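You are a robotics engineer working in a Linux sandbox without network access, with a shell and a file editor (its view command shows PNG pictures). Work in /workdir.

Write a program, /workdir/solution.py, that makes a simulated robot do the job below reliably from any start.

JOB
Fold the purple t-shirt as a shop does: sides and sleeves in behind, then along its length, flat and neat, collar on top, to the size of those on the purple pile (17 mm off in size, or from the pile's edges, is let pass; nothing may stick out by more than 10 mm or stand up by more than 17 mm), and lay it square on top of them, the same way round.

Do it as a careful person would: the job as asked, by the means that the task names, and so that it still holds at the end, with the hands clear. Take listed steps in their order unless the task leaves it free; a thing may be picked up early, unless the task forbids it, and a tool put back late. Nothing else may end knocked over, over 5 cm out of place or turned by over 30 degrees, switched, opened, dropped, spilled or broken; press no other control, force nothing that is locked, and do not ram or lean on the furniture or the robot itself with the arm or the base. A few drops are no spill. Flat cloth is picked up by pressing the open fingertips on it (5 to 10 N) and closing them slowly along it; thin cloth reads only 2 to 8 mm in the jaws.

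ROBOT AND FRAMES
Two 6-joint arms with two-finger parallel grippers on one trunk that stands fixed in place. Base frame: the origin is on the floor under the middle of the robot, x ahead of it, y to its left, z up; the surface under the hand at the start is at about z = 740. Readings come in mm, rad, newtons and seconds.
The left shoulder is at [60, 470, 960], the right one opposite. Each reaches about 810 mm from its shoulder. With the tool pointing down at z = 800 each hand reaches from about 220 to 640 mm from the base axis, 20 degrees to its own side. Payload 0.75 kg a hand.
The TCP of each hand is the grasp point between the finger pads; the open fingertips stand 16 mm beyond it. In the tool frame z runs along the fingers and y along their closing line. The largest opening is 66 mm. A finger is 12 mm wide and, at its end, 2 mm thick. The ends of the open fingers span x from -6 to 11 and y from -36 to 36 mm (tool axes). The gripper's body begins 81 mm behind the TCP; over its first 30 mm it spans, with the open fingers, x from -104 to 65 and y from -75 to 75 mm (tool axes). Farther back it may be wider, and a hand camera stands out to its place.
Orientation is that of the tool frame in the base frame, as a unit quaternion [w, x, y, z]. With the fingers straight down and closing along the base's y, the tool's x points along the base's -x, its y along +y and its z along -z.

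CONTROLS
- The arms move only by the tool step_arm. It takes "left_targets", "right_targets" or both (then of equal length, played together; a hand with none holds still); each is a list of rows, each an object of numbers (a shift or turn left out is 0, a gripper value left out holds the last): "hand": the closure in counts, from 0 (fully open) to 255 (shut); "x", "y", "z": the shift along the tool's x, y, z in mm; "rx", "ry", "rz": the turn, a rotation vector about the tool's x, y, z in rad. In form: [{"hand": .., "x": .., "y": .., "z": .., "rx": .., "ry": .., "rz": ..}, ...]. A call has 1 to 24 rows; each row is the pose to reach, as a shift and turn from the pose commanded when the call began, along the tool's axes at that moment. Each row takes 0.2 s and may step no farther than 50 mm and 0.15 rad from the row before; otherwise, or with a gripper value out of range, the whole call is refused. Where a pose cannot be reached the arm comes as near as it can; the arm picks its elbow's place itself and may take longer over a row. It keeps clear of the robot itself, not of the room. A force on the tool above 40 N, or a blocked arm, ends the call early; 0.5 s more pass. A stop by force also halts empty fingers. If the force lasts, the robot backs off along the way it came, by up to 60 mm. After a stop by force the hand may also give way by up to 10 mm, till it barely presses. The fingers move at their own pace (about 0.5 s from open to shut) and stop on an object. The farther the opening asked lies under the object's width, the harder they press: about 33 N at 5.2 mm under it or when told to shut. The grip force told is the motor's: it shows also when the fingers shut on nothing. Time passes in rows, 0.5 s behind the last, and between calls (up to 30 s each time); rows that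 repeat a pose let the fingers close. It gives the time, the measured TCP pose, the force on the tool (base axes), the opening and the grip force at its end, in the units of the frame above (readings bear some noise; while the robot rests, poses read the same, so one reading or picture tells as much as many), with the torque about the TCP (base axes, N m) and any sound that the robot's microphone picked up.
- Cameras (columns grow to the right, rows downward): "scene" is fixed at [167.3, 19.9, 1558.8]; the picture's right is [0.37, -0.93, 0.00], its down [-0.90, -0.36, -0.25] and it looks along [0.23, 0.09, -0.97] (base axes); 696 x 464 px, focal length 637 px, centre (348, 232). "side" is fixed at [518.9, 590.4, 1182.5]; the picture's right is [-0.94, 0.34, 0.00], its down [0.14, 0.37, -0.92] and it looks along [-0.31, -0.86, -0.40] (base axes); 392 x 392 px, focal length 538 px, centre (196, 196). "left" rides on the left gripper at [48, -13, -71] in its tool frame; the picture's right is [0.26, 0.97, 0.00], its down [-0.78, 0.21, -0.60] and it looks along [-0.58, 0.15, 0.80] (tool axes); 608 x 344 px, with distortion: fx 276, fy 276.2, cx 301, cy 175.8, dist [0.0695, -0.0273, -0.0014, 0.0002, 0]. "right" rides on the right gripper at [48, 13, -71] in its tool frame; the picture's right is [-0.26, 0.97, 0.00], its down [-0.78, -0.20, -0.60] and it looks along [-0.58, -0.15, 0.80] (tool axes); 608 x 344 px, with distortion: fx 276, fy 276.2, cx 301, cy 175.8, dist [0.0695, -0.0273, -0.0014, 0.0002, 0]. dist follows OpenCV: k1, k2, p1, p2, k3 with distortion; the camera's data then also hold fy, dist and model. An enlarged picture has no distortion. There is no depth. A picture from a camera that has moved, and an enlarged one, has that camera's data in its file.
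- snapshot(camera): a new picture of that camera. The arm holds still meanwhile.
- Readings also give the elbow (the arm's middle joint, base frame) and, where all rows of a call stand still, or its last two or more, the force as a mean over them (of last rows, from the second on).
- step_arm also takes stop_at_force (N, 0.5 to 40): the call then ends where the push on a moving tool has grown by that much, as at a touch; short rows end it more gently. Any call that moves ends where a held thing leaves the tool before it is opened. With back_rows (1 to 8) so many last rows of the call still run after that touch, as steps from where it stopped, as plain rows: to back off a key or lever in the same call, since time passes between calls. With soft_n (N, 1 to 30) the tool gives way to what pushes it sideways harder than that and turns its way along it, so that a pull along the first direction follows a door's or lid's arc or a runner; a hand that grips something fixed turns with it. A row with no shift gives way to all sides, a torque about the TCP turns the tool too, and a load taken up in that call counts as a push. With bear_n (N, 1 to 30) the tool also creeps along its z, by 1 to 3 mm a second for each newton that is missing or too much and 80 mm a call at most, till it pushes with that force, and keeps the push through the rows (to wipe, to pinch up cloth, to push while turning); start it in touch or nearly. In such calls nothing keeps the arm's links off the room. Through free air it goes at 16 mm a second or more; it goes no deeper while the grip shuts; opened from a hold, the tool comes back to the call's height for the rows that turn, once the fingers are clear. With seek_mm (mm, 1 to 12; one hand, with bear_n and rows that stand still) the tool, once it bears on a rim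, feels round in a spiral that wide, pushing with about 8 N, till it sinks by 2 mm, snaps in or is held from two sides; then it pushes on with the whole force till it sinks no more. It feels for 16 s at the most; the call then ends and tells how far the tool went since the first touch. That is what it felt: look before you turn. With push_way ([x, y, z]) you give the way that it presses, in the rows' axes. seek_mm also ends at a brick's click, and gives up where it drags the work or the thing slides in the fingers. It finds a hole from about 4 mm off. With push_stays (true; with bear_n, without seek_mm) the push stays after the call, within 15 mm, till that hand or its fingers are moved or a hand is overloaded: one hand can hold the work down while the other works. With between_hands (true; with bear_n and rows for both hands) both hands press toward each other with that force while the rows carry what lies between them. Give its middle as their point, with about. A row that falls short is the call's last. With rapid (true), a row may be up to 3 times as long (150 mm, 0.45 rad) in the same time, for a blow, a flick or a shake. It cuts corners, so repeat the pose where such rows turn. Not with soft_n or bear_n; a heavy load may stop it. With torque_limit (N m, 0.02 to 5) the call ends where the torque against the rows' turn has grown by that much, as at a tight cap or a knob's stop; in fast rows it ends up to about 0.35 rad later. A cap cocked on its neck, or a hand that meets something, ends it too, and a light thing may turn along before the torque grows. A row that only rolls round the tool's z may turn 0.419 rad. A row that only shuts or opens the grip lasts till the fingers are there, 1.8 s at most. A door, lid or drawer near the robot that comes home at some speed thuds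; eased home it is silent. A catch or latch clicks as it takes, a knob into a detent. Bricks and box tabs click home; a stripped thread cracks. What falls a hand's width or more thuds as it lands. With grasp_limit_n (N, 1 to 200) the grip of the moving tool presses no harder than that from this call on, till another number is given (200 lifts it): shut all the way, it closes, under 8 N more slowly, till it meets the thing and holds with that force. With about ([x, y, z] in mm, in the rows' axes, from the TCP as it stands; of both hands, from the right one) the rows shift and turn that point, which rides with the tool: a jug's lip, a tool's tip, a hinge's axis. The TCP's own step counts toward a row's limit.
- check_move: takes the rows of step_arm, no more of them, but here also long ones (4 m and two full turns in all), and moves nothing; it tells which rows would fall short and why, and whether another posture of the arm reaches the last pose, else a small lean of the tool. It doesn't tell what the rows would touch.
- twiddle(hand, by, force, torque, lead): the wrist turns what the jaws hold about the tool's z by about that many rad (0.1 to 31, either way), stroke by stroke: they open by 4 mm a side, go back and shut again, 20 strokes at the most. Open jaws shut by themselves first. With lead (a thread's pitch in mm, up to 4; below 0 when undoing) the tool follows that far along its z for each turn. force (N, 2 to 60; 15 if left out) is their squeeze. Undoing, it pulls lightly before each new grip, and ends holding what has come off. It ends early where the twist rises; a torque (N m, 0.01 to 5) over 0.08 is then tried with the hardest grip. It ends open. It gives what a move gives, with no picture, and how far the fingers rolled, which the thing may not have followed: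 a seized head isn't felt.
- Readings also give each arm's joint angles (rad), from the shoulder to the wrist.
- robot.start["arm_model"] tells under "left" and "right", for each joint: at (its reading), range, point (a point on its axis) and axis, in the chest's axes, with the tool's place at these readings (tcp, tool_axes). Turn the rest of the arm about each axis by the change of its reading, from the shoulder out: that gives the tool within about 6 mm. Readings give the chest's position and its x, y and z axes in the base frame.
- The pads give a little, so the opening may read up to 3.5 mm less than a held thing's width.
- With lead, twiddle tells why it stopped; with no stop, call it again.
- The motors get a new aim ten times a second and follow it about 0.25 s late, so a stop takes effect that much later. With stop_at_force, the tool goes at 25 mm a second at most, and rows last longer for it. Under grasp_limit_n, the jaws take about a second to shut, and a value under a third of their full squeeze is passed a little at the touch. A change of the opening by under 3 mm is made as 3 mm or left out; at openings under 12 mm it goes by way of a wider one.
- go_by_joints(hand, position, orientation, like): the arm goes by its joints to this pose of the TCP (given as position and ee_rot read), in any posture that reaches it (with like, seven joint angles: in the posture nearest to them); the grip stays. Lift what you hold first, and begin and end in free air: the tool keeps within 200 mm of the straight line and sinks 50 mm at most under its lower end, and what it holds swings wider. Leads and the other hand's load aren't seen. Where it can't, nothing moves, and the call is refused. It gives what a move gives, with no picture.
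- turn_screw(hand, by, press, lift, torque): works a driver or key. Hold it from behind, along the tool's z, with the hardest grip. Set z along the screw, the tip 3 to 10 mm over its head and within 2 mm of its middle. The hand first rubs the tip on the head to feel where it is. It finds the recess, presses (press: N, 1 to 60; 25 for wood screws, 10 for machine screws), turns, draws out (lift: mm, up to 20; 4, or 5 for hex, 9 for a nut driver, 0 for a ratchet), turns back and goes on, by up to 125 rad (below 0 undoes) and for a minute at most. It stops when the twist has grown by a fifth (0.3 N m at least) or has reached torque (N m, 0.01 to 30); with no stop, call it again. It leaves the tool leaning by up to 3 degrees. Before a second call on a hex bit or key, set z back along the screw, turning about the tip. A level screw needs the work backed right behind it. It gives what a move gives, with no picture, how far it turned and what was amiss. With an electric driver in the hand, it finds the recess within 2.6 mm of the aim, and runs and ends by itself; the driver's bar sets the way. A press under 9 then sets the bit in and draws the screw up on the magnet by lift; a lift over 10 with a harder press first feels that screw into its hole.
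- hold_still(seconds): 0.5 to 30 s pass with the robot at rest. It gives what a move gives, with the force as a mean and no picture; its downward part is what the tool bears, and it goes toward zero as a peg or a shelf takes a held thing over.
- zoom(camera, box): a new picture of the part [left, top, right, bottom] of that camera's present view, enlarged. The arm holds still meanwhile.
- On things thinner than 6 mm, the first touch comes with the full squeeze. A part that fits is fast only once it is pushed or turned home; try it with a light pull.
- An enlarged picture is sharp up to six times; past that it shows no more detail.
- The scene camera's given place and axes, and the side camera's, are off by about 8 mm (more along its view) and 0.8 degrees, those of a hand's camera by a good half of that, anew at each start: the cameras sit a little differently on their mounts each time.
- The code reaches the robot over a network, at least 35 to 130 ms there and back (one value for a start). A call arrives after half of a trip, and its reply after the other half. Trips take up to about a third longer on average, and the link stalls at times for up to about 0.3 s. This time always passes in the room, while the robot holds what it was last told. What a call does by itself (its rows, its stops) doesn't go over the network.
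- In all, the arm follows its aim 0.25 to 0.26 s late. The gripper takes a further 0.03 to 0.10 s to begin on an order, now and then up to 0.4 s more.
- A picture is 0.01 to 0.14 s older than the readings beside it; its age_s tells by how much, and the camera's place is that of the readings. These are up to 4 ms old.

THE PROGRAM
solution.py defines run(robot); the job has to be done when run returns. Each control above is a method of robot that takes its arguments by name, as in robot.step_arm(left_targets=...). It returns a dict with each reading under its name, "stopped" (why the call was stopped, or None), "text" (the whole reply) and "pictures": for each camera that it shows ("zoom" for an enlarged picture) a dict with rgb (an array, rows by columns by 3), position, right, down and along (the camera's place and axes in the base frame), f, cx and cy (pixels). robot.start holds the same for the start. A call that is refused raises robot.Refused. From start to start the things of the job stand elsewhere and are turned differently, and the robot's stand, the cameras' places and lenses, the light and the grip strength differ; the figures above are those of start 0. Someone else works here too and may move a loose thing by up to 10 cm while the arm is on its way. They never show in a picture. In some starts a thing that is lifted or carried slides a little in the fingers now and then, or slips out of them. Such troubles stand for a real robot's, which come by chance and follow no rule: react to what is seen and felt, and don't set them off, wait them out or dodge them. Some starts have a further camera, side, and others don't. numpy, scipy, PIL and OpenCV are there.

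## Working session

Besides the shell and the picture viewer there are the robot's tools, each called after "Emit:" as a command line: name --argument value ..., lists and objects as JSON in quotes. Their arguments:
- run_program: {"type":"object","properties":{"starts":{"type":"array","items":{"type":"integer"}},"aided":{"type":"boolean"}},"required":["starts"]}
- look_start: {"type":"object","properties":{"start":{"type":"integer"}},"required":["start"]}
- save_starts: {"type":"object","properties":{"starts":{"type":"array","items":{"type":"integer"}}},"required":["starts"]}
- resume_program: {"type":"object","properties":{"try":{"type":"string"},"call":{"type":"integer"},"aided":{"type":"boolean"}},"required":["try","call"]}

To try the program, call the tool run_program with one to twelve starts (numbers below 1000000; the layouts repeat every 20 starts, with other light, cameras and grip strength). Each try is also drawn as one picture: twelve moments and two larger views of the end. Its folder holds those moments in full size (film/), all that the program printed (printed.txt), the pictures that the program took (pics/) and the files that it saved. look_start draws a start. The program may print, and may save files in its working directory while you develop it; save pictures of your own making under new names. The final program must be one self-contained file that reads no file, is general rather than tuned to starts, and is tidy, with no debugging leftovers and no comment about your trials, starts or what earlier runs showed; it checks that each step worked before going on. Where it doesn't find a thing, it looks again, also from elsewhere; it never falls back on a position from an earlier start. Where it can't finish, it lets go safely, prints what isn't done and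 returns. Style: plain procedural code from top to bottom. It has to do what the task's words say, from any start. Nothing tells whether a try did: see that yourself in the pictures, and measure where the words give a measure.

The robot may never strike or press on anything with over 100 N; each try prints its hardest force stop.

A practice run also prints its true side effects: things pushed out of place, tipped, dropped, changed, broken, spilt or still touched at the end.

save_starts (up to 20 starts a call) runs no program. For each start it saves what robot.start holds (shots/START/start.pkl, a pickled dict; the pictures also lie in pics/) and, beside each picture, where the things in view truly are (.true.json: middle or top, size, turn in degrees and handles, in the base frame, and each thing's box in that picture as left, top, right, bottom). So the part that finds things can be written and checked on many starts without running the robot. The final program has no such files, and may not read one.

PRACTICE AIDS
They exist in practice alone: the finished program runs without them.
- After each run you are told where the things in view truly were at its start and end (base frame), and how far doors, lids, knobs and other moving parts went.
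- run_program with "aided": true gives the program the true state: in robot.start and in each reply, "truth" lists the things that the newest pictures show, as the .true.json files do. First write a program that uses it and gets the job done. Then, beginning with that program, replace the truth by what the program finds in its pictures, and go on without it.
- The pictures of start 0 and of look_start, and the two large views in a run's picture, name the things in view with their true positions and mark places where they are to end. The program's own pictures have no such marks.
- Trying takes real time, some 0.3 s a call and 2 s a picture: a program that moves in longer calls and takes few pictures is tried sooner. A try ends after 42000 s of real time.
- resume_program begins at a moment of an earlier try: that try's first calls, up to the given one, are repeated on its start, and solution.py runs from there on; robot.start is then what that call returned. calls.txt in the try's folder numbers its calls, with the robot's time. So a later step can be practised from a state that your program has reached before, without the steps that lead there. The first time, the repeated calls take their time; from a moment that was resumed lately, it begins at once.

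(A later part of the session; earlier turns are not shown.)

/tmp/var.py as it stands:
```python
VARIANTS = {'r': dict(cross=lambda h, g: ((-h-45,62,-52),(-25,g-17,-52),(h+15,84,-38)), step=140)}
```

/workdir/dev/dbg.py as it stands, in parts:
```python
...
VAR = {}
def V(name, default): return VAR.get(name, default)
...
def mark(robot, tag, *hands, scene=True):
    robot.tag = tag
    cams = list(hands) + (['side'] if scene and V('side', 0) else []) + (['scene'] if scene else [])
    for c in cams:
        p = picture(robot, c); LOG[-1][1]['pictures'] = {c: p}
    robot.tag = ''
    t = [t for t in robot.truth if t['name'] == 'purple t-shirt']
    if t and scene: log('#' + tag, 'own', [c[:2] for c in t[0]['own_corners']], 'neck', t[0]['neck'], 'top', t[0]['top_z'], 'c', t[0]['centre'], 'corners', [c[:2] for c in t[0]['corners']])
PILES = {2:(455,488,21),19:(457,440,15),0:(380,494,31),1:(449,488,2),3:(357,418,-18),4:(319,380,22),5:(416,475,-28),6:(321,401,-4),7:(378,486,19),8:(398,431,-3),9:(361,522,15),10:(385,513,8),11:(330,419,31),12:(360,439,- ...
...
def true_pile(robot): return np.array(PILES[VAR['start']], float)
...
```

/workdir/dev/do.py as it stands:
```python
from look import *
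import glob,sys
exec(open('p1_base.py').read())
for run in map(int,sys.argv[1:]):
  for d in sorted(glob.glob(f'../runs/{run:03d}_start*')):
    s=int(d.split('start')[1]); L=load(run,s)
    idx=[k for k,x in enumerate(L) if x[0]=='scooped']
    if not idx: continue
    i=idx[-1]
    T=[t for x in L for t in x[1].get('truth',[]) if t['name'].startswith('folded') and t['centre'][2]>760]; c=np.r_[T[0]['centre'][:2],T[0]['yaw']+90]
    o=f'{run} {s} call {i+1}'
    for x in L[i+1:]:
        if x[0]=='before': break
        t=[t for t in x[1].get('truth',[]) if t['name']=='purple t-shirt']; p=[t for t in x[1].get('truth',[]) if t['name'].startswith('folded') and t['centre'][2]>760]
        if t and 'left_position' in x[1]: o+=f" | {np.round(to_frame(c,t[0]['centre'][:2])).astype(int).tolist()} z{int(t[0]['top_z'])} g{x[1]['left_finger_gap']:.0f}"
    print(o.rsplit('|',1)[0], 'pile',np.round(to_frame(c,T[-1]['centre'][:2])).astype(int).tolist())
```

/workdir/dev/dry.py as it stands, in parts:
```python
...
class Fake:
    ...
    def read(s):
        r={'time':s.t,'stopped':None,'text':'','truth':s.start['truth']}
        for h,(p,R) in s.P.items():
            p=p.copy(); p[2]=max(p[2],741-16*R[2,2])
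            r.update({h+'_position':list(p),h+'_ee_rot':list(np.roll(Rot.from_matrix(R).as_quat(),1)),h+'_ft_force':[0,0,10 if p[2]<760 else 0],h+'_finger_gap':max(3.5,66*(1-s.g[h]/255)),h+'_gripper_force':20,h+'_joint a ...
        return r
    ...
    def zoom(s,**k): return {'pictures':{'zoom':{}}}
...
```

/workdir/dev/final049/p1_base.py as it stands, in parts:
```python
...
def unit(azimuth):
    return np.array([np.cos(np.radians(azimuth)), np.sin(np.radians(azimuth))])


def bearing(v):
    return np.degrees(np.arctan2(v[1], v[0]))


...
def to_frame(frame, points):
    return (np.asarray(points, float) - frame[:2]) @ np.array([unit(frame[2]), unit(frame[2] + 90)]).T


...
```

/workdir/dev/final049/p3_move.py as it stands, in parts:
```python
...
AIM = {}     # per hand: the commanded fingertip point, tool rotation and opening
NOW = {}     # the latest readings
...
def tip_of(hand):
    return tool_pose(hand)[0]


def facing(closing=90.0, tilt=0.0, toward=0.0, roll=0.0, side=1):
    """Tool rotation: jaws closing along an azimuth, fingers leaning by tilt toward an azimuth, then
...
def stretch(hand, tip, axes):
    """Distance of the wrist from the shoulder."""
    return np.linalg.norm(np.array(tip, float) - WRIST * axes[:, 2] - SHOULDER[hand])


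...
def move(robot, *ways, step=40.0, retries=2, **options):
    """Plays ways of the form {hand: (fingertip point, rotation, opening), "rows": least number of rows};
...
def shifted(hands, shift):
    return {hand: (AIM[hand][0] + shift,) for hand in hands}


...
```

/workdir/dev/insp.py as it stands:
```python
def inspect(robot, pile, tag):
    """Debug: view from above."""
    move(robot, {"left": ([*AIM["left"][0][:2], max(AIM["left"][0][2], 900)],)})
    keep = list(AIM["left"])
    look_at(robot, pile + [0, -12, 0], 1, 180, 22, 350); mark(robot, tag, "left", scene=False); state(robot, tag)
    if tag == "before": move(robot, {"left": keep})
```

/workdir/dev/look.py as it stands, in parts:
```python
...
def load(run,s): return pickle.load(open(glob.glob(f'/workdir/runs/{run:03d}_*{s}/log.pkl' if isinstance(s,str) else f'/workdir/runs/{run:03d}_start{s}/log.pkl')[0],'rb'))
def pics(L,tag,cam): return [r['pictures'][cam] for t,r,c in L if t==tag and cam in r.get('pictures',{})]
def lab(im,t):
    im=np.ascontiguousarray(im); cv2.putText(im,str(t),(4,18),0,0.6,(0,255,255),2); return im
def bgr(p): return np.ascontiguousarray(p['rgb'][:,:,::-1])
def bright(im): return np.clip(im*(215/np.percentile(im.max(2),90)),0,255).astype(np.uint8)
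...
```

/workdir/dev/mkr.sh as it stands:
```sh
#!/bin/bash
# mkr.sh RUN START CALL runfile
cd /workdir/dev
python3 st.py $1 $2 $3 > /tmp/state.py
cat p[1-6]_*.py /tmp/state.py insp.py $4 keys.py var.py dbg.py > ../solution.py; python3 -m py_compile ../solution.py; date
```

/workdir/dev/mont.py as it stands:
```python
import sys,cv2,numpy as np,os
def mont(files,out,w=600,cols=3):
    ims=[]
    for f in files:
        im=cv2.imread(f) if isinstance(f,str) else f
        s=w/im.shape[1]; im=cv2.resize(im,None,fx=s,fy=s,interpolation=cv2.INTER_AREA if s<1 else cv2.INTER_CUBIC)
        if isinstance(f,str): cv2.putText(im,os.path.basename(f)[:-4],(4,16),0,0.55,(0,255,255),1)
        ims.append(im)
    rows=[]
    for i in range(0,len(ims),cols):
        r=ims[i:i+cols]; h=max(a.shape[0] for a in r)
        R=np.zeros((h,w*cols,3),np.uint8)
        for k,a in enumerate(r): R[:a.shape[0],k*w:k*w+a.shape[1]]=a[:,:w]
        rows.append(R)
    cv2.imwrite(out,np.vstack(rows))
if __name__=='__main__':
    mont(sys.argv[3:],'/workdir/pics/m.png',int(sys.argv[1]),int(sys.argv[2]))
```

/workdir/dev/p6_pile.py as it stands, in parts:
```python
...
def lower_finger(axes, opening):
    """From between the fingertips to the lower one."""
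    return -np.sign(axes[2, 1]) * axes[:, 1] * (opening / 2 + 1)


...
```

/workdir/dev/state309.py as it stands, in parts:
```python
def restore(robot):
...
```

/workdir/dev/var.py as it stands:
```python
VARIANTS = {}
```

```bash
cd /workdir/dev && sed -n 119,125p ../runs/055_start417/calls.txt; ls ../runs/055_start417/pics/000*png; cat > r7.py <<'EOF'

def run(robot):
    pile, packet, size, held = restore(robot)
    f = true_pile(robot) if False else np.array(PILES[VAR['start'] % 20], float)
    def show(tag):
        t = [t for t in robot.truth if t['name'] == 'purple t-shirt'][0]
        I = lambda a: np.round(to_frame(f, np.array(a)[..., :2])).astype(int).tolist()
        print(tag, 'tip', I(tip_of('left')), round(tip_of('left')[2]), 'g', NOW['left_finger_gap'], 'c', I(t['centre']), 'top', t['top_z'])
    def see(tag):
        show(tag)
        if not V('look', 0): return
        mark(robot, 'v', 'left', scene=False)
        robot.tag = 'z'; robot.zoom(camera='right', box=[150, 40, 450, 240]); robot.tag = ''
    if V('look', 0):
        target = tip_of('left')
        tip = np.array([440, 90, 830.]); az = bearing(target - tip)
        axes = facing(az + 90, 62, az, side=1) if V('flip', 0) else facing(az - 90, 52, az)
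        move(robot, {'right': ([380, -100, 900], facing())}, {'right': (tip, axes, 66)}, retries=0)
    see('start')
    V('out', None)(robot, 'left', see)
    see('end')
    inspect(robot, pile, 'after'); show('after')

def stepwise(robot, hand, see):
    move(robot, {hand: (AIM[hand][0] - lower_finger(AIM[hand][1], 16), None, 22), "rows": 3}); see('open')
    back = -unit(bearing(AIM[hand][1][:, 2]))
    for k in range(4):
        move(robot, shifted([hand], np.r_[20 * back, 1]), step=18); see(k)
    move(robot, shifted([hand], np.r_[15 * back, 56]), step=18)
EOF
echo "VARIANTS = {'r': dict(out=stepwise, look=1)}" > var.py; ./mkr.sh 55 417 122 r7.py; python3 - <<'EOF'
exec(open('/workdir/dev/p1_base.py').read()); exec(''.join(l for l in open('/workdir/dev/p3_move.py') if not l.rstrip().endswith('#D')))
t=np.array([313,455,800.]); 
for tip in (np.array([440,90,830.]),np.array([330,130,830.])):
  az=bearing(t-tip)
  for cl in (az+90,az-90):
    a=facing(cl,52,az); print(tip,round(cl),'wrist',stretch('right',tip,a).round(),'cam at',(tip+a@[48,13,-87]).round(),'looks',(a@[-.58,-.15,.8]).round(2))
EOF
```

```text
119 150.6 s step_arm
120 150.6 s snapshot
121 154.5 s step_arm
122 155.3 s step_arm
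123 156.5 s step_arm
124 159.4 s step_arm
125 160.2 s step_arm
../runs/055_start417/pics/000_left.png
../runs/055_start417/pics/000_right.png
../runs/055_start417/pics/000_scene.png
../runs/055_start417/pics/000_side.png
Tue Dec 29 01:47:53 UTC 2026
[440.  90. 830.] 199 wrist 591.0 cam at [460.  -7. 846.] looks [-0.18  0.98 -0.04]
[440.  90. 830.] 19 wrist 591.0 cam at [465.  57. 921.] looks [-0.23  0.21 -0.95]
[330. 130. 830.] 183 wrist 513.0 cam at [322.  31. 846.] looks [ 0.1   0.99 -0.04]
[330. 130. 830.] 3 wrist 513.0 cam at [345.  92. 921.] looks [-0.16  0.27 -0.95]
```

```bash
cd /workdir/dev && python3 - <<'EOF'
from look import *
ims=[]
for s in (417,402):
    for c in ('side','scene'):
        f=f'../runs/055_start{s}/pics/000_{c}.png'
        if os.path.exists(f): ims.append(lab(cv2.imread(f),f'{s} {c}'))
L=load(55,417); ims.append(bright(bgr(pics(L,'before','left')[0])))
L=load(55,402); ims.append(bright(bgr(pics(L,'before','left')[0])))
mont(ims,'../pics/m.png',480,3)
EOF
```

```text
(no output)
```

View /workdir/pics/m.png

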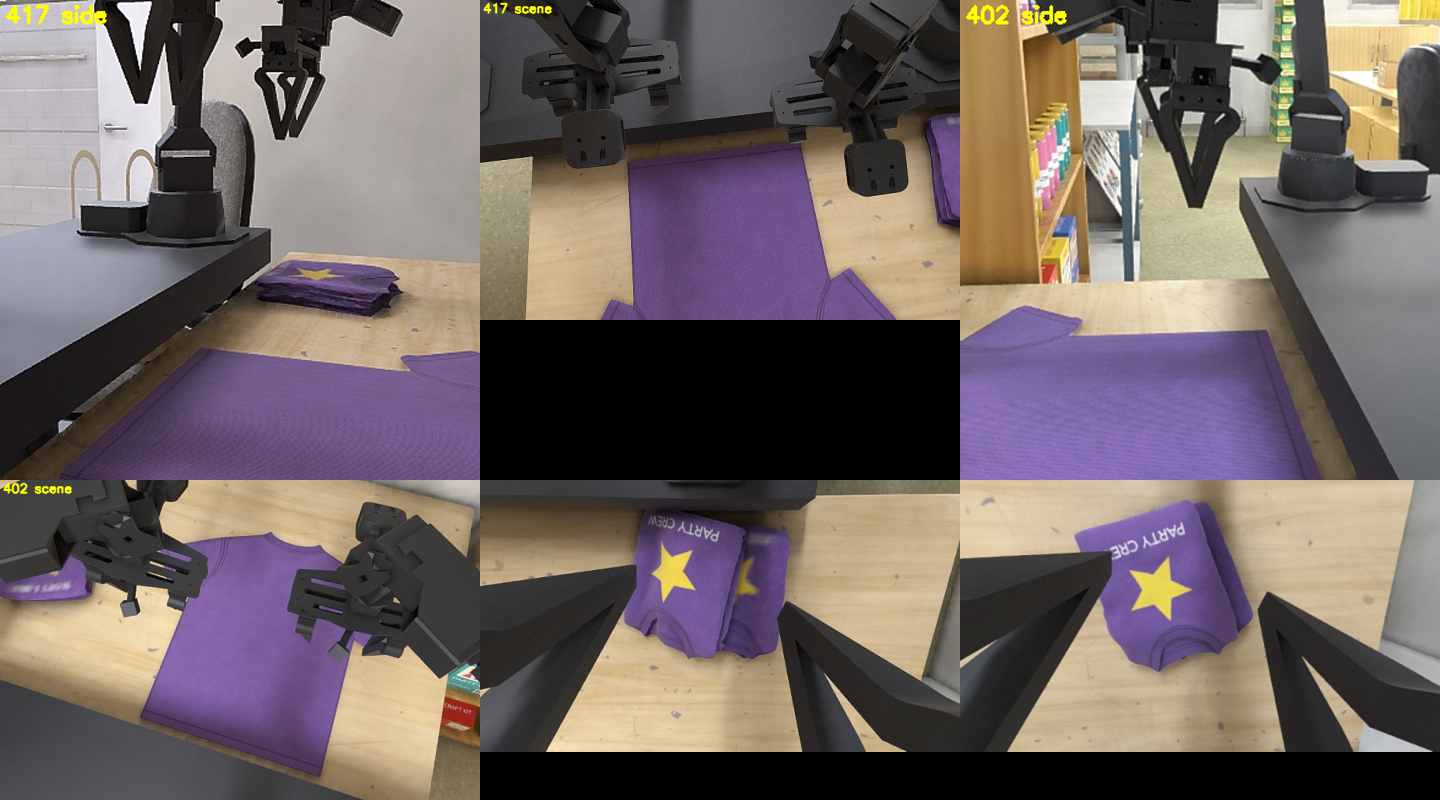

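```bash
cd /workdir/dev && python3 - <<'EOF'
s=open('r7.py').read()
a=s.index("    if V('look', 0):\n        target"); b=s.index("    see('start')")
s=s[:a]+s[b:]
s=s.replace("robot.zoom(camera='right', box=[150, 40, 450, 240])","robot.zoom(camera='side', box=[190, 150, 340, 280])")
open('r7.py','w').write(s)
EOF
./mkr.sh 55 417 122 r7.py
```

```text
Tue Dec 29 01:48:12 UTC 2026
```

Emit:
resume_program --try "055_start417" --call 122 --aided true

```text
start 417: the program ran to its end; ended at 168 s after 24 calls; force stops 0; side effects: none; picture: runs/056_start417/film.png
truly, at the start (base frame, mm): purple t-shirt middle [431.0, 20.0, 742.0], its own corners (two of the hem, then the upper outer ends) [[200.0, -147.0, 742.0], [200.0, 186.0, 742.0], [546.0, 272.0, 743.0], [546.0, -232.0, 743.0]], the middle of its top edge [634.0, 20.0, 742.0], 100% lying open; folded purple t-shirt middle [306.0, 505.0, 771.0], turned -95.0 degrees; folded purple t-shirt middle [316.0, 492.0, 750.0], turned -97.0 degrees
truly, at the end (base frame, mm): purple t-shirt middle [279.0, 381.0, 769.0], its own corners (two of the hem, then the upper outer ends) [[402.0, 401.0, 782.0], [358.0, 345.0, 758.0], [341.0, 409.0, 791.0], [292.0, 335.0, 761.0]], the middle of its top edge [372.0, 349.0, 751.0], 24% lying open; folded purple t-shirt middle [306.0, 505.0, 771.0], turned -95.0 degrees; folded purple t-shirt middle [316.0, 492.0, 750.0], turned -97.0 degrees; confetti tube middle [570.0, -474.0, 845.0], turned -95.0 degrees; confetti tube middle [575.0, -557.0, 845.0], turned -88.0 degrees
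start tip [11, -50] 801 g 8.3 c [-12, -5] top 843.0
open tip [10, -47] 803 g 19.5 c [-13, -5] top 834.0
0 tip [6, -66] 806 g 22.6 c [-14, -15] top 833.0
1 tip [3, -85] 808 g 20.8 c [-15, -25] top 833.0
2 tip [0, -102] 810 g 20.8 c [-15, -40] top 835.0
3 tip [-4, -121] 812 g 20.8 c [-15, -58] top 837.0
end tip [-9, -136] 863 g 20.8 c [-16, -89] top 883.0
after tip [-41, -17] 1035 g 65.8 c [-16, -126] top 812.0
```

```bash
cd /workdir/dev && cat > vz.py <<'EOF'
from look import *
import sys
L=load(int(sys.argv[1]),int(sys.argv[2])); ims=[]
Z=[r['pictures']['zoom'] for t,r,c in L if t=='z']; Vv=pics(L,'v','left')
for k in map(int,sys.argv[3].split(',')):
    ims.append(lab(bright(bgr(Z[k])),k)); ims.append(cv2.resize(bright(bgr(Vv[k]))[:,100:500],None,fx=1.2,fy=1.2))
mont(ims,'../pics/m.png',450,4)
EOF
python3 vz.py 56 417 0,1,2,4,5,6
```

```text
(no output)
```

View /workdir/pics/m.png

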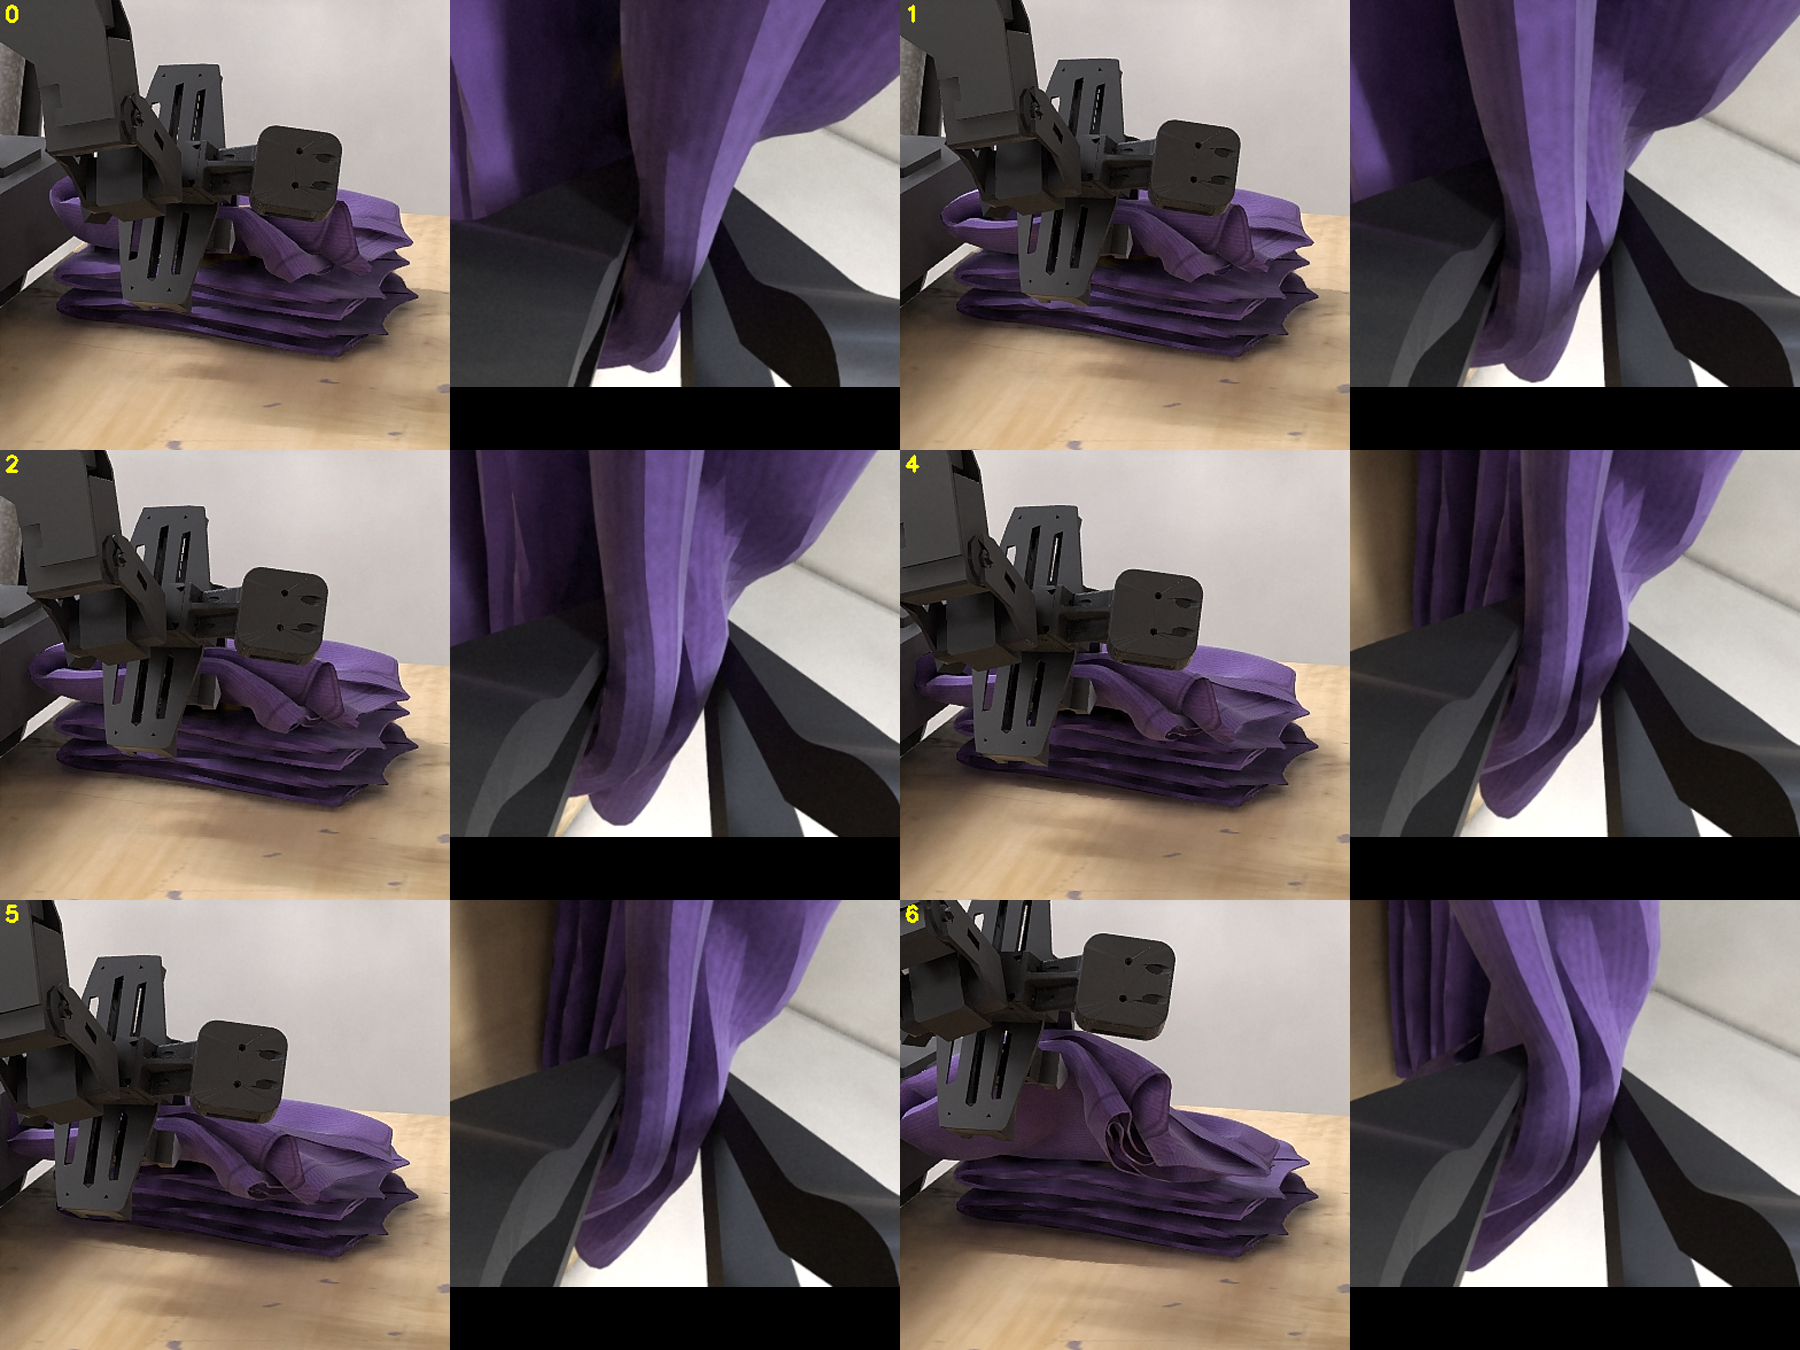

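```bash
cd /workdir/dev; cat p6_pile.py; cat r7.py; cat var.py; cat mkr.sh; cat mk.sh
```

```text
# ---------------------------------------------------------------- laying it on the pile

SCOOP_TILT, SCOOP_OPENING = 58.0, 56.0
SCOOP_DEPTH = 48.0   # how far the lower finger goes in under the packet's edge
SCOOP_X = 10.0       # how far from the packet's middle, toward the collar, its weight is balanced


def lower_finger(axes, opening):
    """From between the fingertips to the lower one."""
    return -np.sign(axes[2, 1]) * axes[:, 1] * (opening / 2 + 1)


def page_axes(turn, tilt, side):
    """Rotation of the hand that holds the packet's side edge, from a tilt of -58 on the table to +62 on the pile."""
    across = 90 + side * turn
    return facing(across, tilt, across, side=side) @ Rot.from_euler("y", -10, degrees=True).as_matrix()


def take_packet(robot, guess, length, side):
    """The hand on the pile's side slides its lower finger under that edge of the packet, while the other one
    holds the packet down, and shuts. Returns the packet's frame and size, and the held point in that frame."""
    hand, other = HANDS[::side]
    packet, size = locate_packet(robot, guess, length)
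    axes = page_axes(packet[2], -SCOOP_TILT, side)
    inward, sideways = unit(bearing(axes[:, 2])), unit(bearing(axes[:, 2]) + 90)
    goal = to_base(packet, [SCOOP_X, side * (size[1] / 2 - SCOOP_DEPTH)])
    axes = aim_for(hand, np.r_[goal, TABLE + 25], axes)[1]

    def lower_tip():
        return tip_of(hand) + lower_finger(tool_pose(hand)[1], SCOOP_OPENING)

    # Feel for the table beside the packet: a true touch bends the lower finger, which the opening shows.
    beside = goal - (SCOOP_DEPTH + 30) * inward
    move(robot, *[{hand: (np.r_[beside, z] - lower_finger(axes, SCOOP_OPENING), axes, SCOOP_OPENING)}
                  for z in (820, 775, 760)])
    free_gap = NOW[hand + "_finger_gap"]
    for _ in range(5):
        move(robot, shifted([hand], [0, 0, -25]), step=5, stop_at_force=8)
        if NOW[hand + "_finger_gap"] < free_gap - 0.25:
            break
    else:
        raise Slipped("the table was not felt")
    upper = 2 * tip_of(hand) - lower_tip()
    seen = fingertip_in(picture(robot, "scene"), upper + [0, 0, TABLE + 1 - lower_tip()[2]], bearing(inward))
    error = (aim_for(hand, upper, axes)[0] - upper)[:2] if seen is None else upper[:2] - seen
    log("error", error, lower_tip(), seen is None)  #D
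    goal = goal + error

    spot = to_base(packet, [SCOOP_X, -25 * side])
    outward = bearing(spot - SHOULDER[other][:2])
    move(robot, {other: ([*spot, 830], leaning(other, [*spot, TABLE], (outward + 90) % 180, outward), 40)},
         {other: ([*spot, 785],)}, {other: ([*spot, TABLE + 6],), "rows": 3})

    # The finger only skims the table, and moves from side to side so that the cloth does not cling to it.
    edge = AIM[hand][0] + np.r_[goal - (SCOOP_DEPTH + 6) * inward - lower_tip()[:2], 0]
    ways = []
    for k in range(1, 10):
        shift = (SCOOP_DEPTH + 6) * k / 9 * inward + 20 * (-1) ** k * (k < 9) * sideways
        ways.append({hand: (edge + np.r_[shift, np.interp(k / 9, [0.3, 0.8], [0, 4])],), "rows": 2})
    move(robot, {hand: (edge,), "rows": 4})
    move(robot, *ways)
    make_up(robot, {hand: tip_of(hand) + np.r_[goal - lower_tip()[:2], 0]}, tolerance=4)
    log("scoop", to_frame([*goal, bearing(inward)], lower_tip()[:2]), lower_tip()[2])  #D
    mark(robot, "under")  #D
    move(robot, {hand: ([*(lower_tip()[:2] + 2 * inward), tip_of(hand)[2] - 4], None, 0), "rows": 4}, {"rows": 2},
         grasp_limit_n=30)
    if NOW[hand + "_finger_gap"] < 3:
        draw_out(robot, hand)
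        raise Slipped("the fingers did not get under the cloth")
    held = to_frame(packet, tip_of(hand)[:2] - error) + [0, 8 * side]
    log("held", held, size, NOW[hand + "_finger_gap"])  #D
    withdraw(robot, [other])
    mark(robot, "scooped")  #D
    return packet, size, held


def draw_out(robot, hand):
    """Lifts the upper finger off the cloth and draws the lower one out from under it."""
    move(robot, {hand: (AIM[hand][0] - lower_finger(AIM[hand][1], 16), None, 22), "rows": 3})
    back = -unit(bearing(AIM[hand][1][:, 2]))
    move(robot, shifted([hand], np.r_[80 * back, 4]), shifted([hand], np.r_[95 * back, 60]), step=18)


def turn_onto_pile(robot, guess, length, pile, side):
    """Draws the packet across the pile by its edge and turns it back like a page, so that its front comes up.
    It is lifted just enough not to push the pile's near edge, and passes the upright quickly and with its lower edge
    resting on the table, so that the flaps in it cannot drop out."""
    hand = HANDS[side < 0]
    packet, size, held = take_packet(robot, guess, length, side)
    hanging, half = abs(held[1]) + size[1] / 2, size[1] / 2
    pile = np.r_[to_base(pile, [-3, -2 * side]), pile[2]]

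    def way(across, height, tilt, rows=1):
        tip = np.r_[to_base(pile, [held[0], side * across]), PILE_TOP + height]
        while stretch(hand, tip, page_axes(pile[2], tilt, side)) > 571 and abs(tilt) > 2:
            tilt -= np.sign(tilt)
        return {hand: aim_for(hand, tip, page_axes(pile[2], tilt, side)), "rows": rows}

    low = hanging - (PILE_TOP - TABLE) - 16
    move(robot, {hand: ([*(tip_of(hand)[:2] + [0, 40 * side]), TABLE + 78], page_axes(packet[2], -50, side))},
         way(-half - 42, 66, -52, 3), way(-32, hanging - 8, -52), way(half + 15, 84, -38, 2),
         way(half + 90, 76, -14), way(half + 117, low, 10), way(half + 60, low + 1, 34), way(half - 15, low + 6, 58),
         way(half - 75, 70, 66), way(half - hanging + 14, 46, 64), way(half - hanging, 24, 62), step=140, rapid=True)
    if not holds(hand):
        raise Slipped("the shirt slipped out of the fingers")
    end = np.r_[to_base(pile, held * [1, -1]), PILE_TOP + 24]
    make_up(robot, {hand: aim_for(hand, end, AIM[hand][1])[0]}, (1, 1, 1), tolerance=3.5)
    state(robot, "laid")  #D
    draw_out(robot, hand)
    state(robot, "out")  #D


def pat_down(robot, pile, side):
    """Presses flat, with a light touch, what the grip and the turn have raised."""
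    hand = HANDS[side < 0]
    for x, y in ((10, -58), (65, -52), (-62, -55), (-72, 0), (-62, 55), (0, 58), (60, 52), (35, 5)):
        spot = to_base(pile, [x, side * y])
        axes = facing(90 + pile[2], np.clip((330 - spot[0]) / 3, 0, 28), 180)
        up, near, down = (aim_for(hand, np.r_[spot, PILE_TOP + z], axes) for z in (70, 36, -4))
        move(robot, {hand: (*up, 32)}, {hand: near, "rows": 2})
        move(robot, {hand: down}, step=5, stop_at_force=4)
        move(robot, {hand: up, "rows": 3})
        state(robot, f"tip {x} {y}")  #D


def check_pile(robot, pile, side, before):
    """Looks whether the table is clear of the shirt, and from above whether the pile has kept its outline."""
    move(robot, shifted([HANDS[side < 0]], [0, 0, 50]))
    reach = pile_reach(look_at(robot, pile, side), pile, side, PILE_TOP + 20)
    if reach is None:
        reach = pile_reach(look_at(robot, pile, side, 90 + side * pile[2], 30, 290), pile, side, PILE_TOP + 20)
    withdraw(robot)
    scene = picture(robot, "scene")
    purple = np.abs(to_frame(pile, on_plane(scene, np.argwhere(colour_masks(scene)[0])[:, ::-1], PILE_TOP)))
    beside = (purple > before[:2] + 55).any(1) & (np.linalg.norm(purple, axis=1) < 550)
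    if reach is None or beside.sum() > 300:
        raise Failed("the shirt does not lie neatly on the pile")
    log("check", reach - before)  #D
    if (reach - before).max() > 20:
        raise Failed(f"the shirt stands out from the pile by about {(reach - before).max():.0f} mm")


def run(robot):
    pile, packet, size, held = restore(robot)
    f = true_pile(robot) if False else np.array(PILES[VAR['start'] % 20], float)
    def show(tag):
        t = [t for t in robot.truth if t['name'] == 'purple t-shirt'][0]
        I = lambda a: np.round(to_frame(f, np.array(a)[..., :2])).astype(int).tolist()
        print(tag, 'tip', I(tip_of('left')), round(tip_of('left')[2]), 'g', NOW['left_finger_gap'], 'c', I(t['centre']), 'top', t['top_z'])
    def see(tag):
        show(tag)
        if not V('look', 0): return
        mark(robot, 'v', 'left', scene=False)
        robot.tag = 'z'; robot.zoom(camera='side', box=[190, 150, 340, 280]); robot.tag = ''
    see('start')
    V('out', None)(robot, 'left', see)
    see('end')
    inspect(robot, pile, 'after'); show('after')

def stepwise(robot, hand, see):
    move(robot, {hand: (AIM[hand][0] - lower_finger(AIM[hand][1], 16), None, 22), "rows": 3}); see('open')
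    back = -unit(bearing(AIM[hand][1][:, 2]))
    for k in range(4):
        move(robot, shifted([hand], np.r_[20 * back, 1]), step=18); see(k)
    move(robot, shifted([hand], np.r_[15 * back, 56]), step=18)
VARIANTS = {'r': dict(out=stepwise, look=1)}
#!/bin/bash
# mkr.sh RUN START CALL runfile
cd /workdir/dev
python3 st.py $1 $2 $3 > /tmp/state.py
cat p[1-6]_*.py /tmp/state.py insp.py $4 keys.py var.py dbg.py > ../solution.py; python3 -m py_compile ../solution.py; date
#!/bin/bash
cd /workdir/dev
if [ "$1" = final ]; then cat p[1-7]_*.py | grep -v '#D$' | python3 -c "import sys,re; sys.stdout.write(re.sub(r'\n{4,}', '\n\n\n', sys.stdin.read()).rstrip('\n') + '\n')" > ../solution.py
else cat p[1-7]_*.py insp.py keys.py var.py dbg.py > ../solution.py; fi
python3 -m py_compile ../solution.py; date
```

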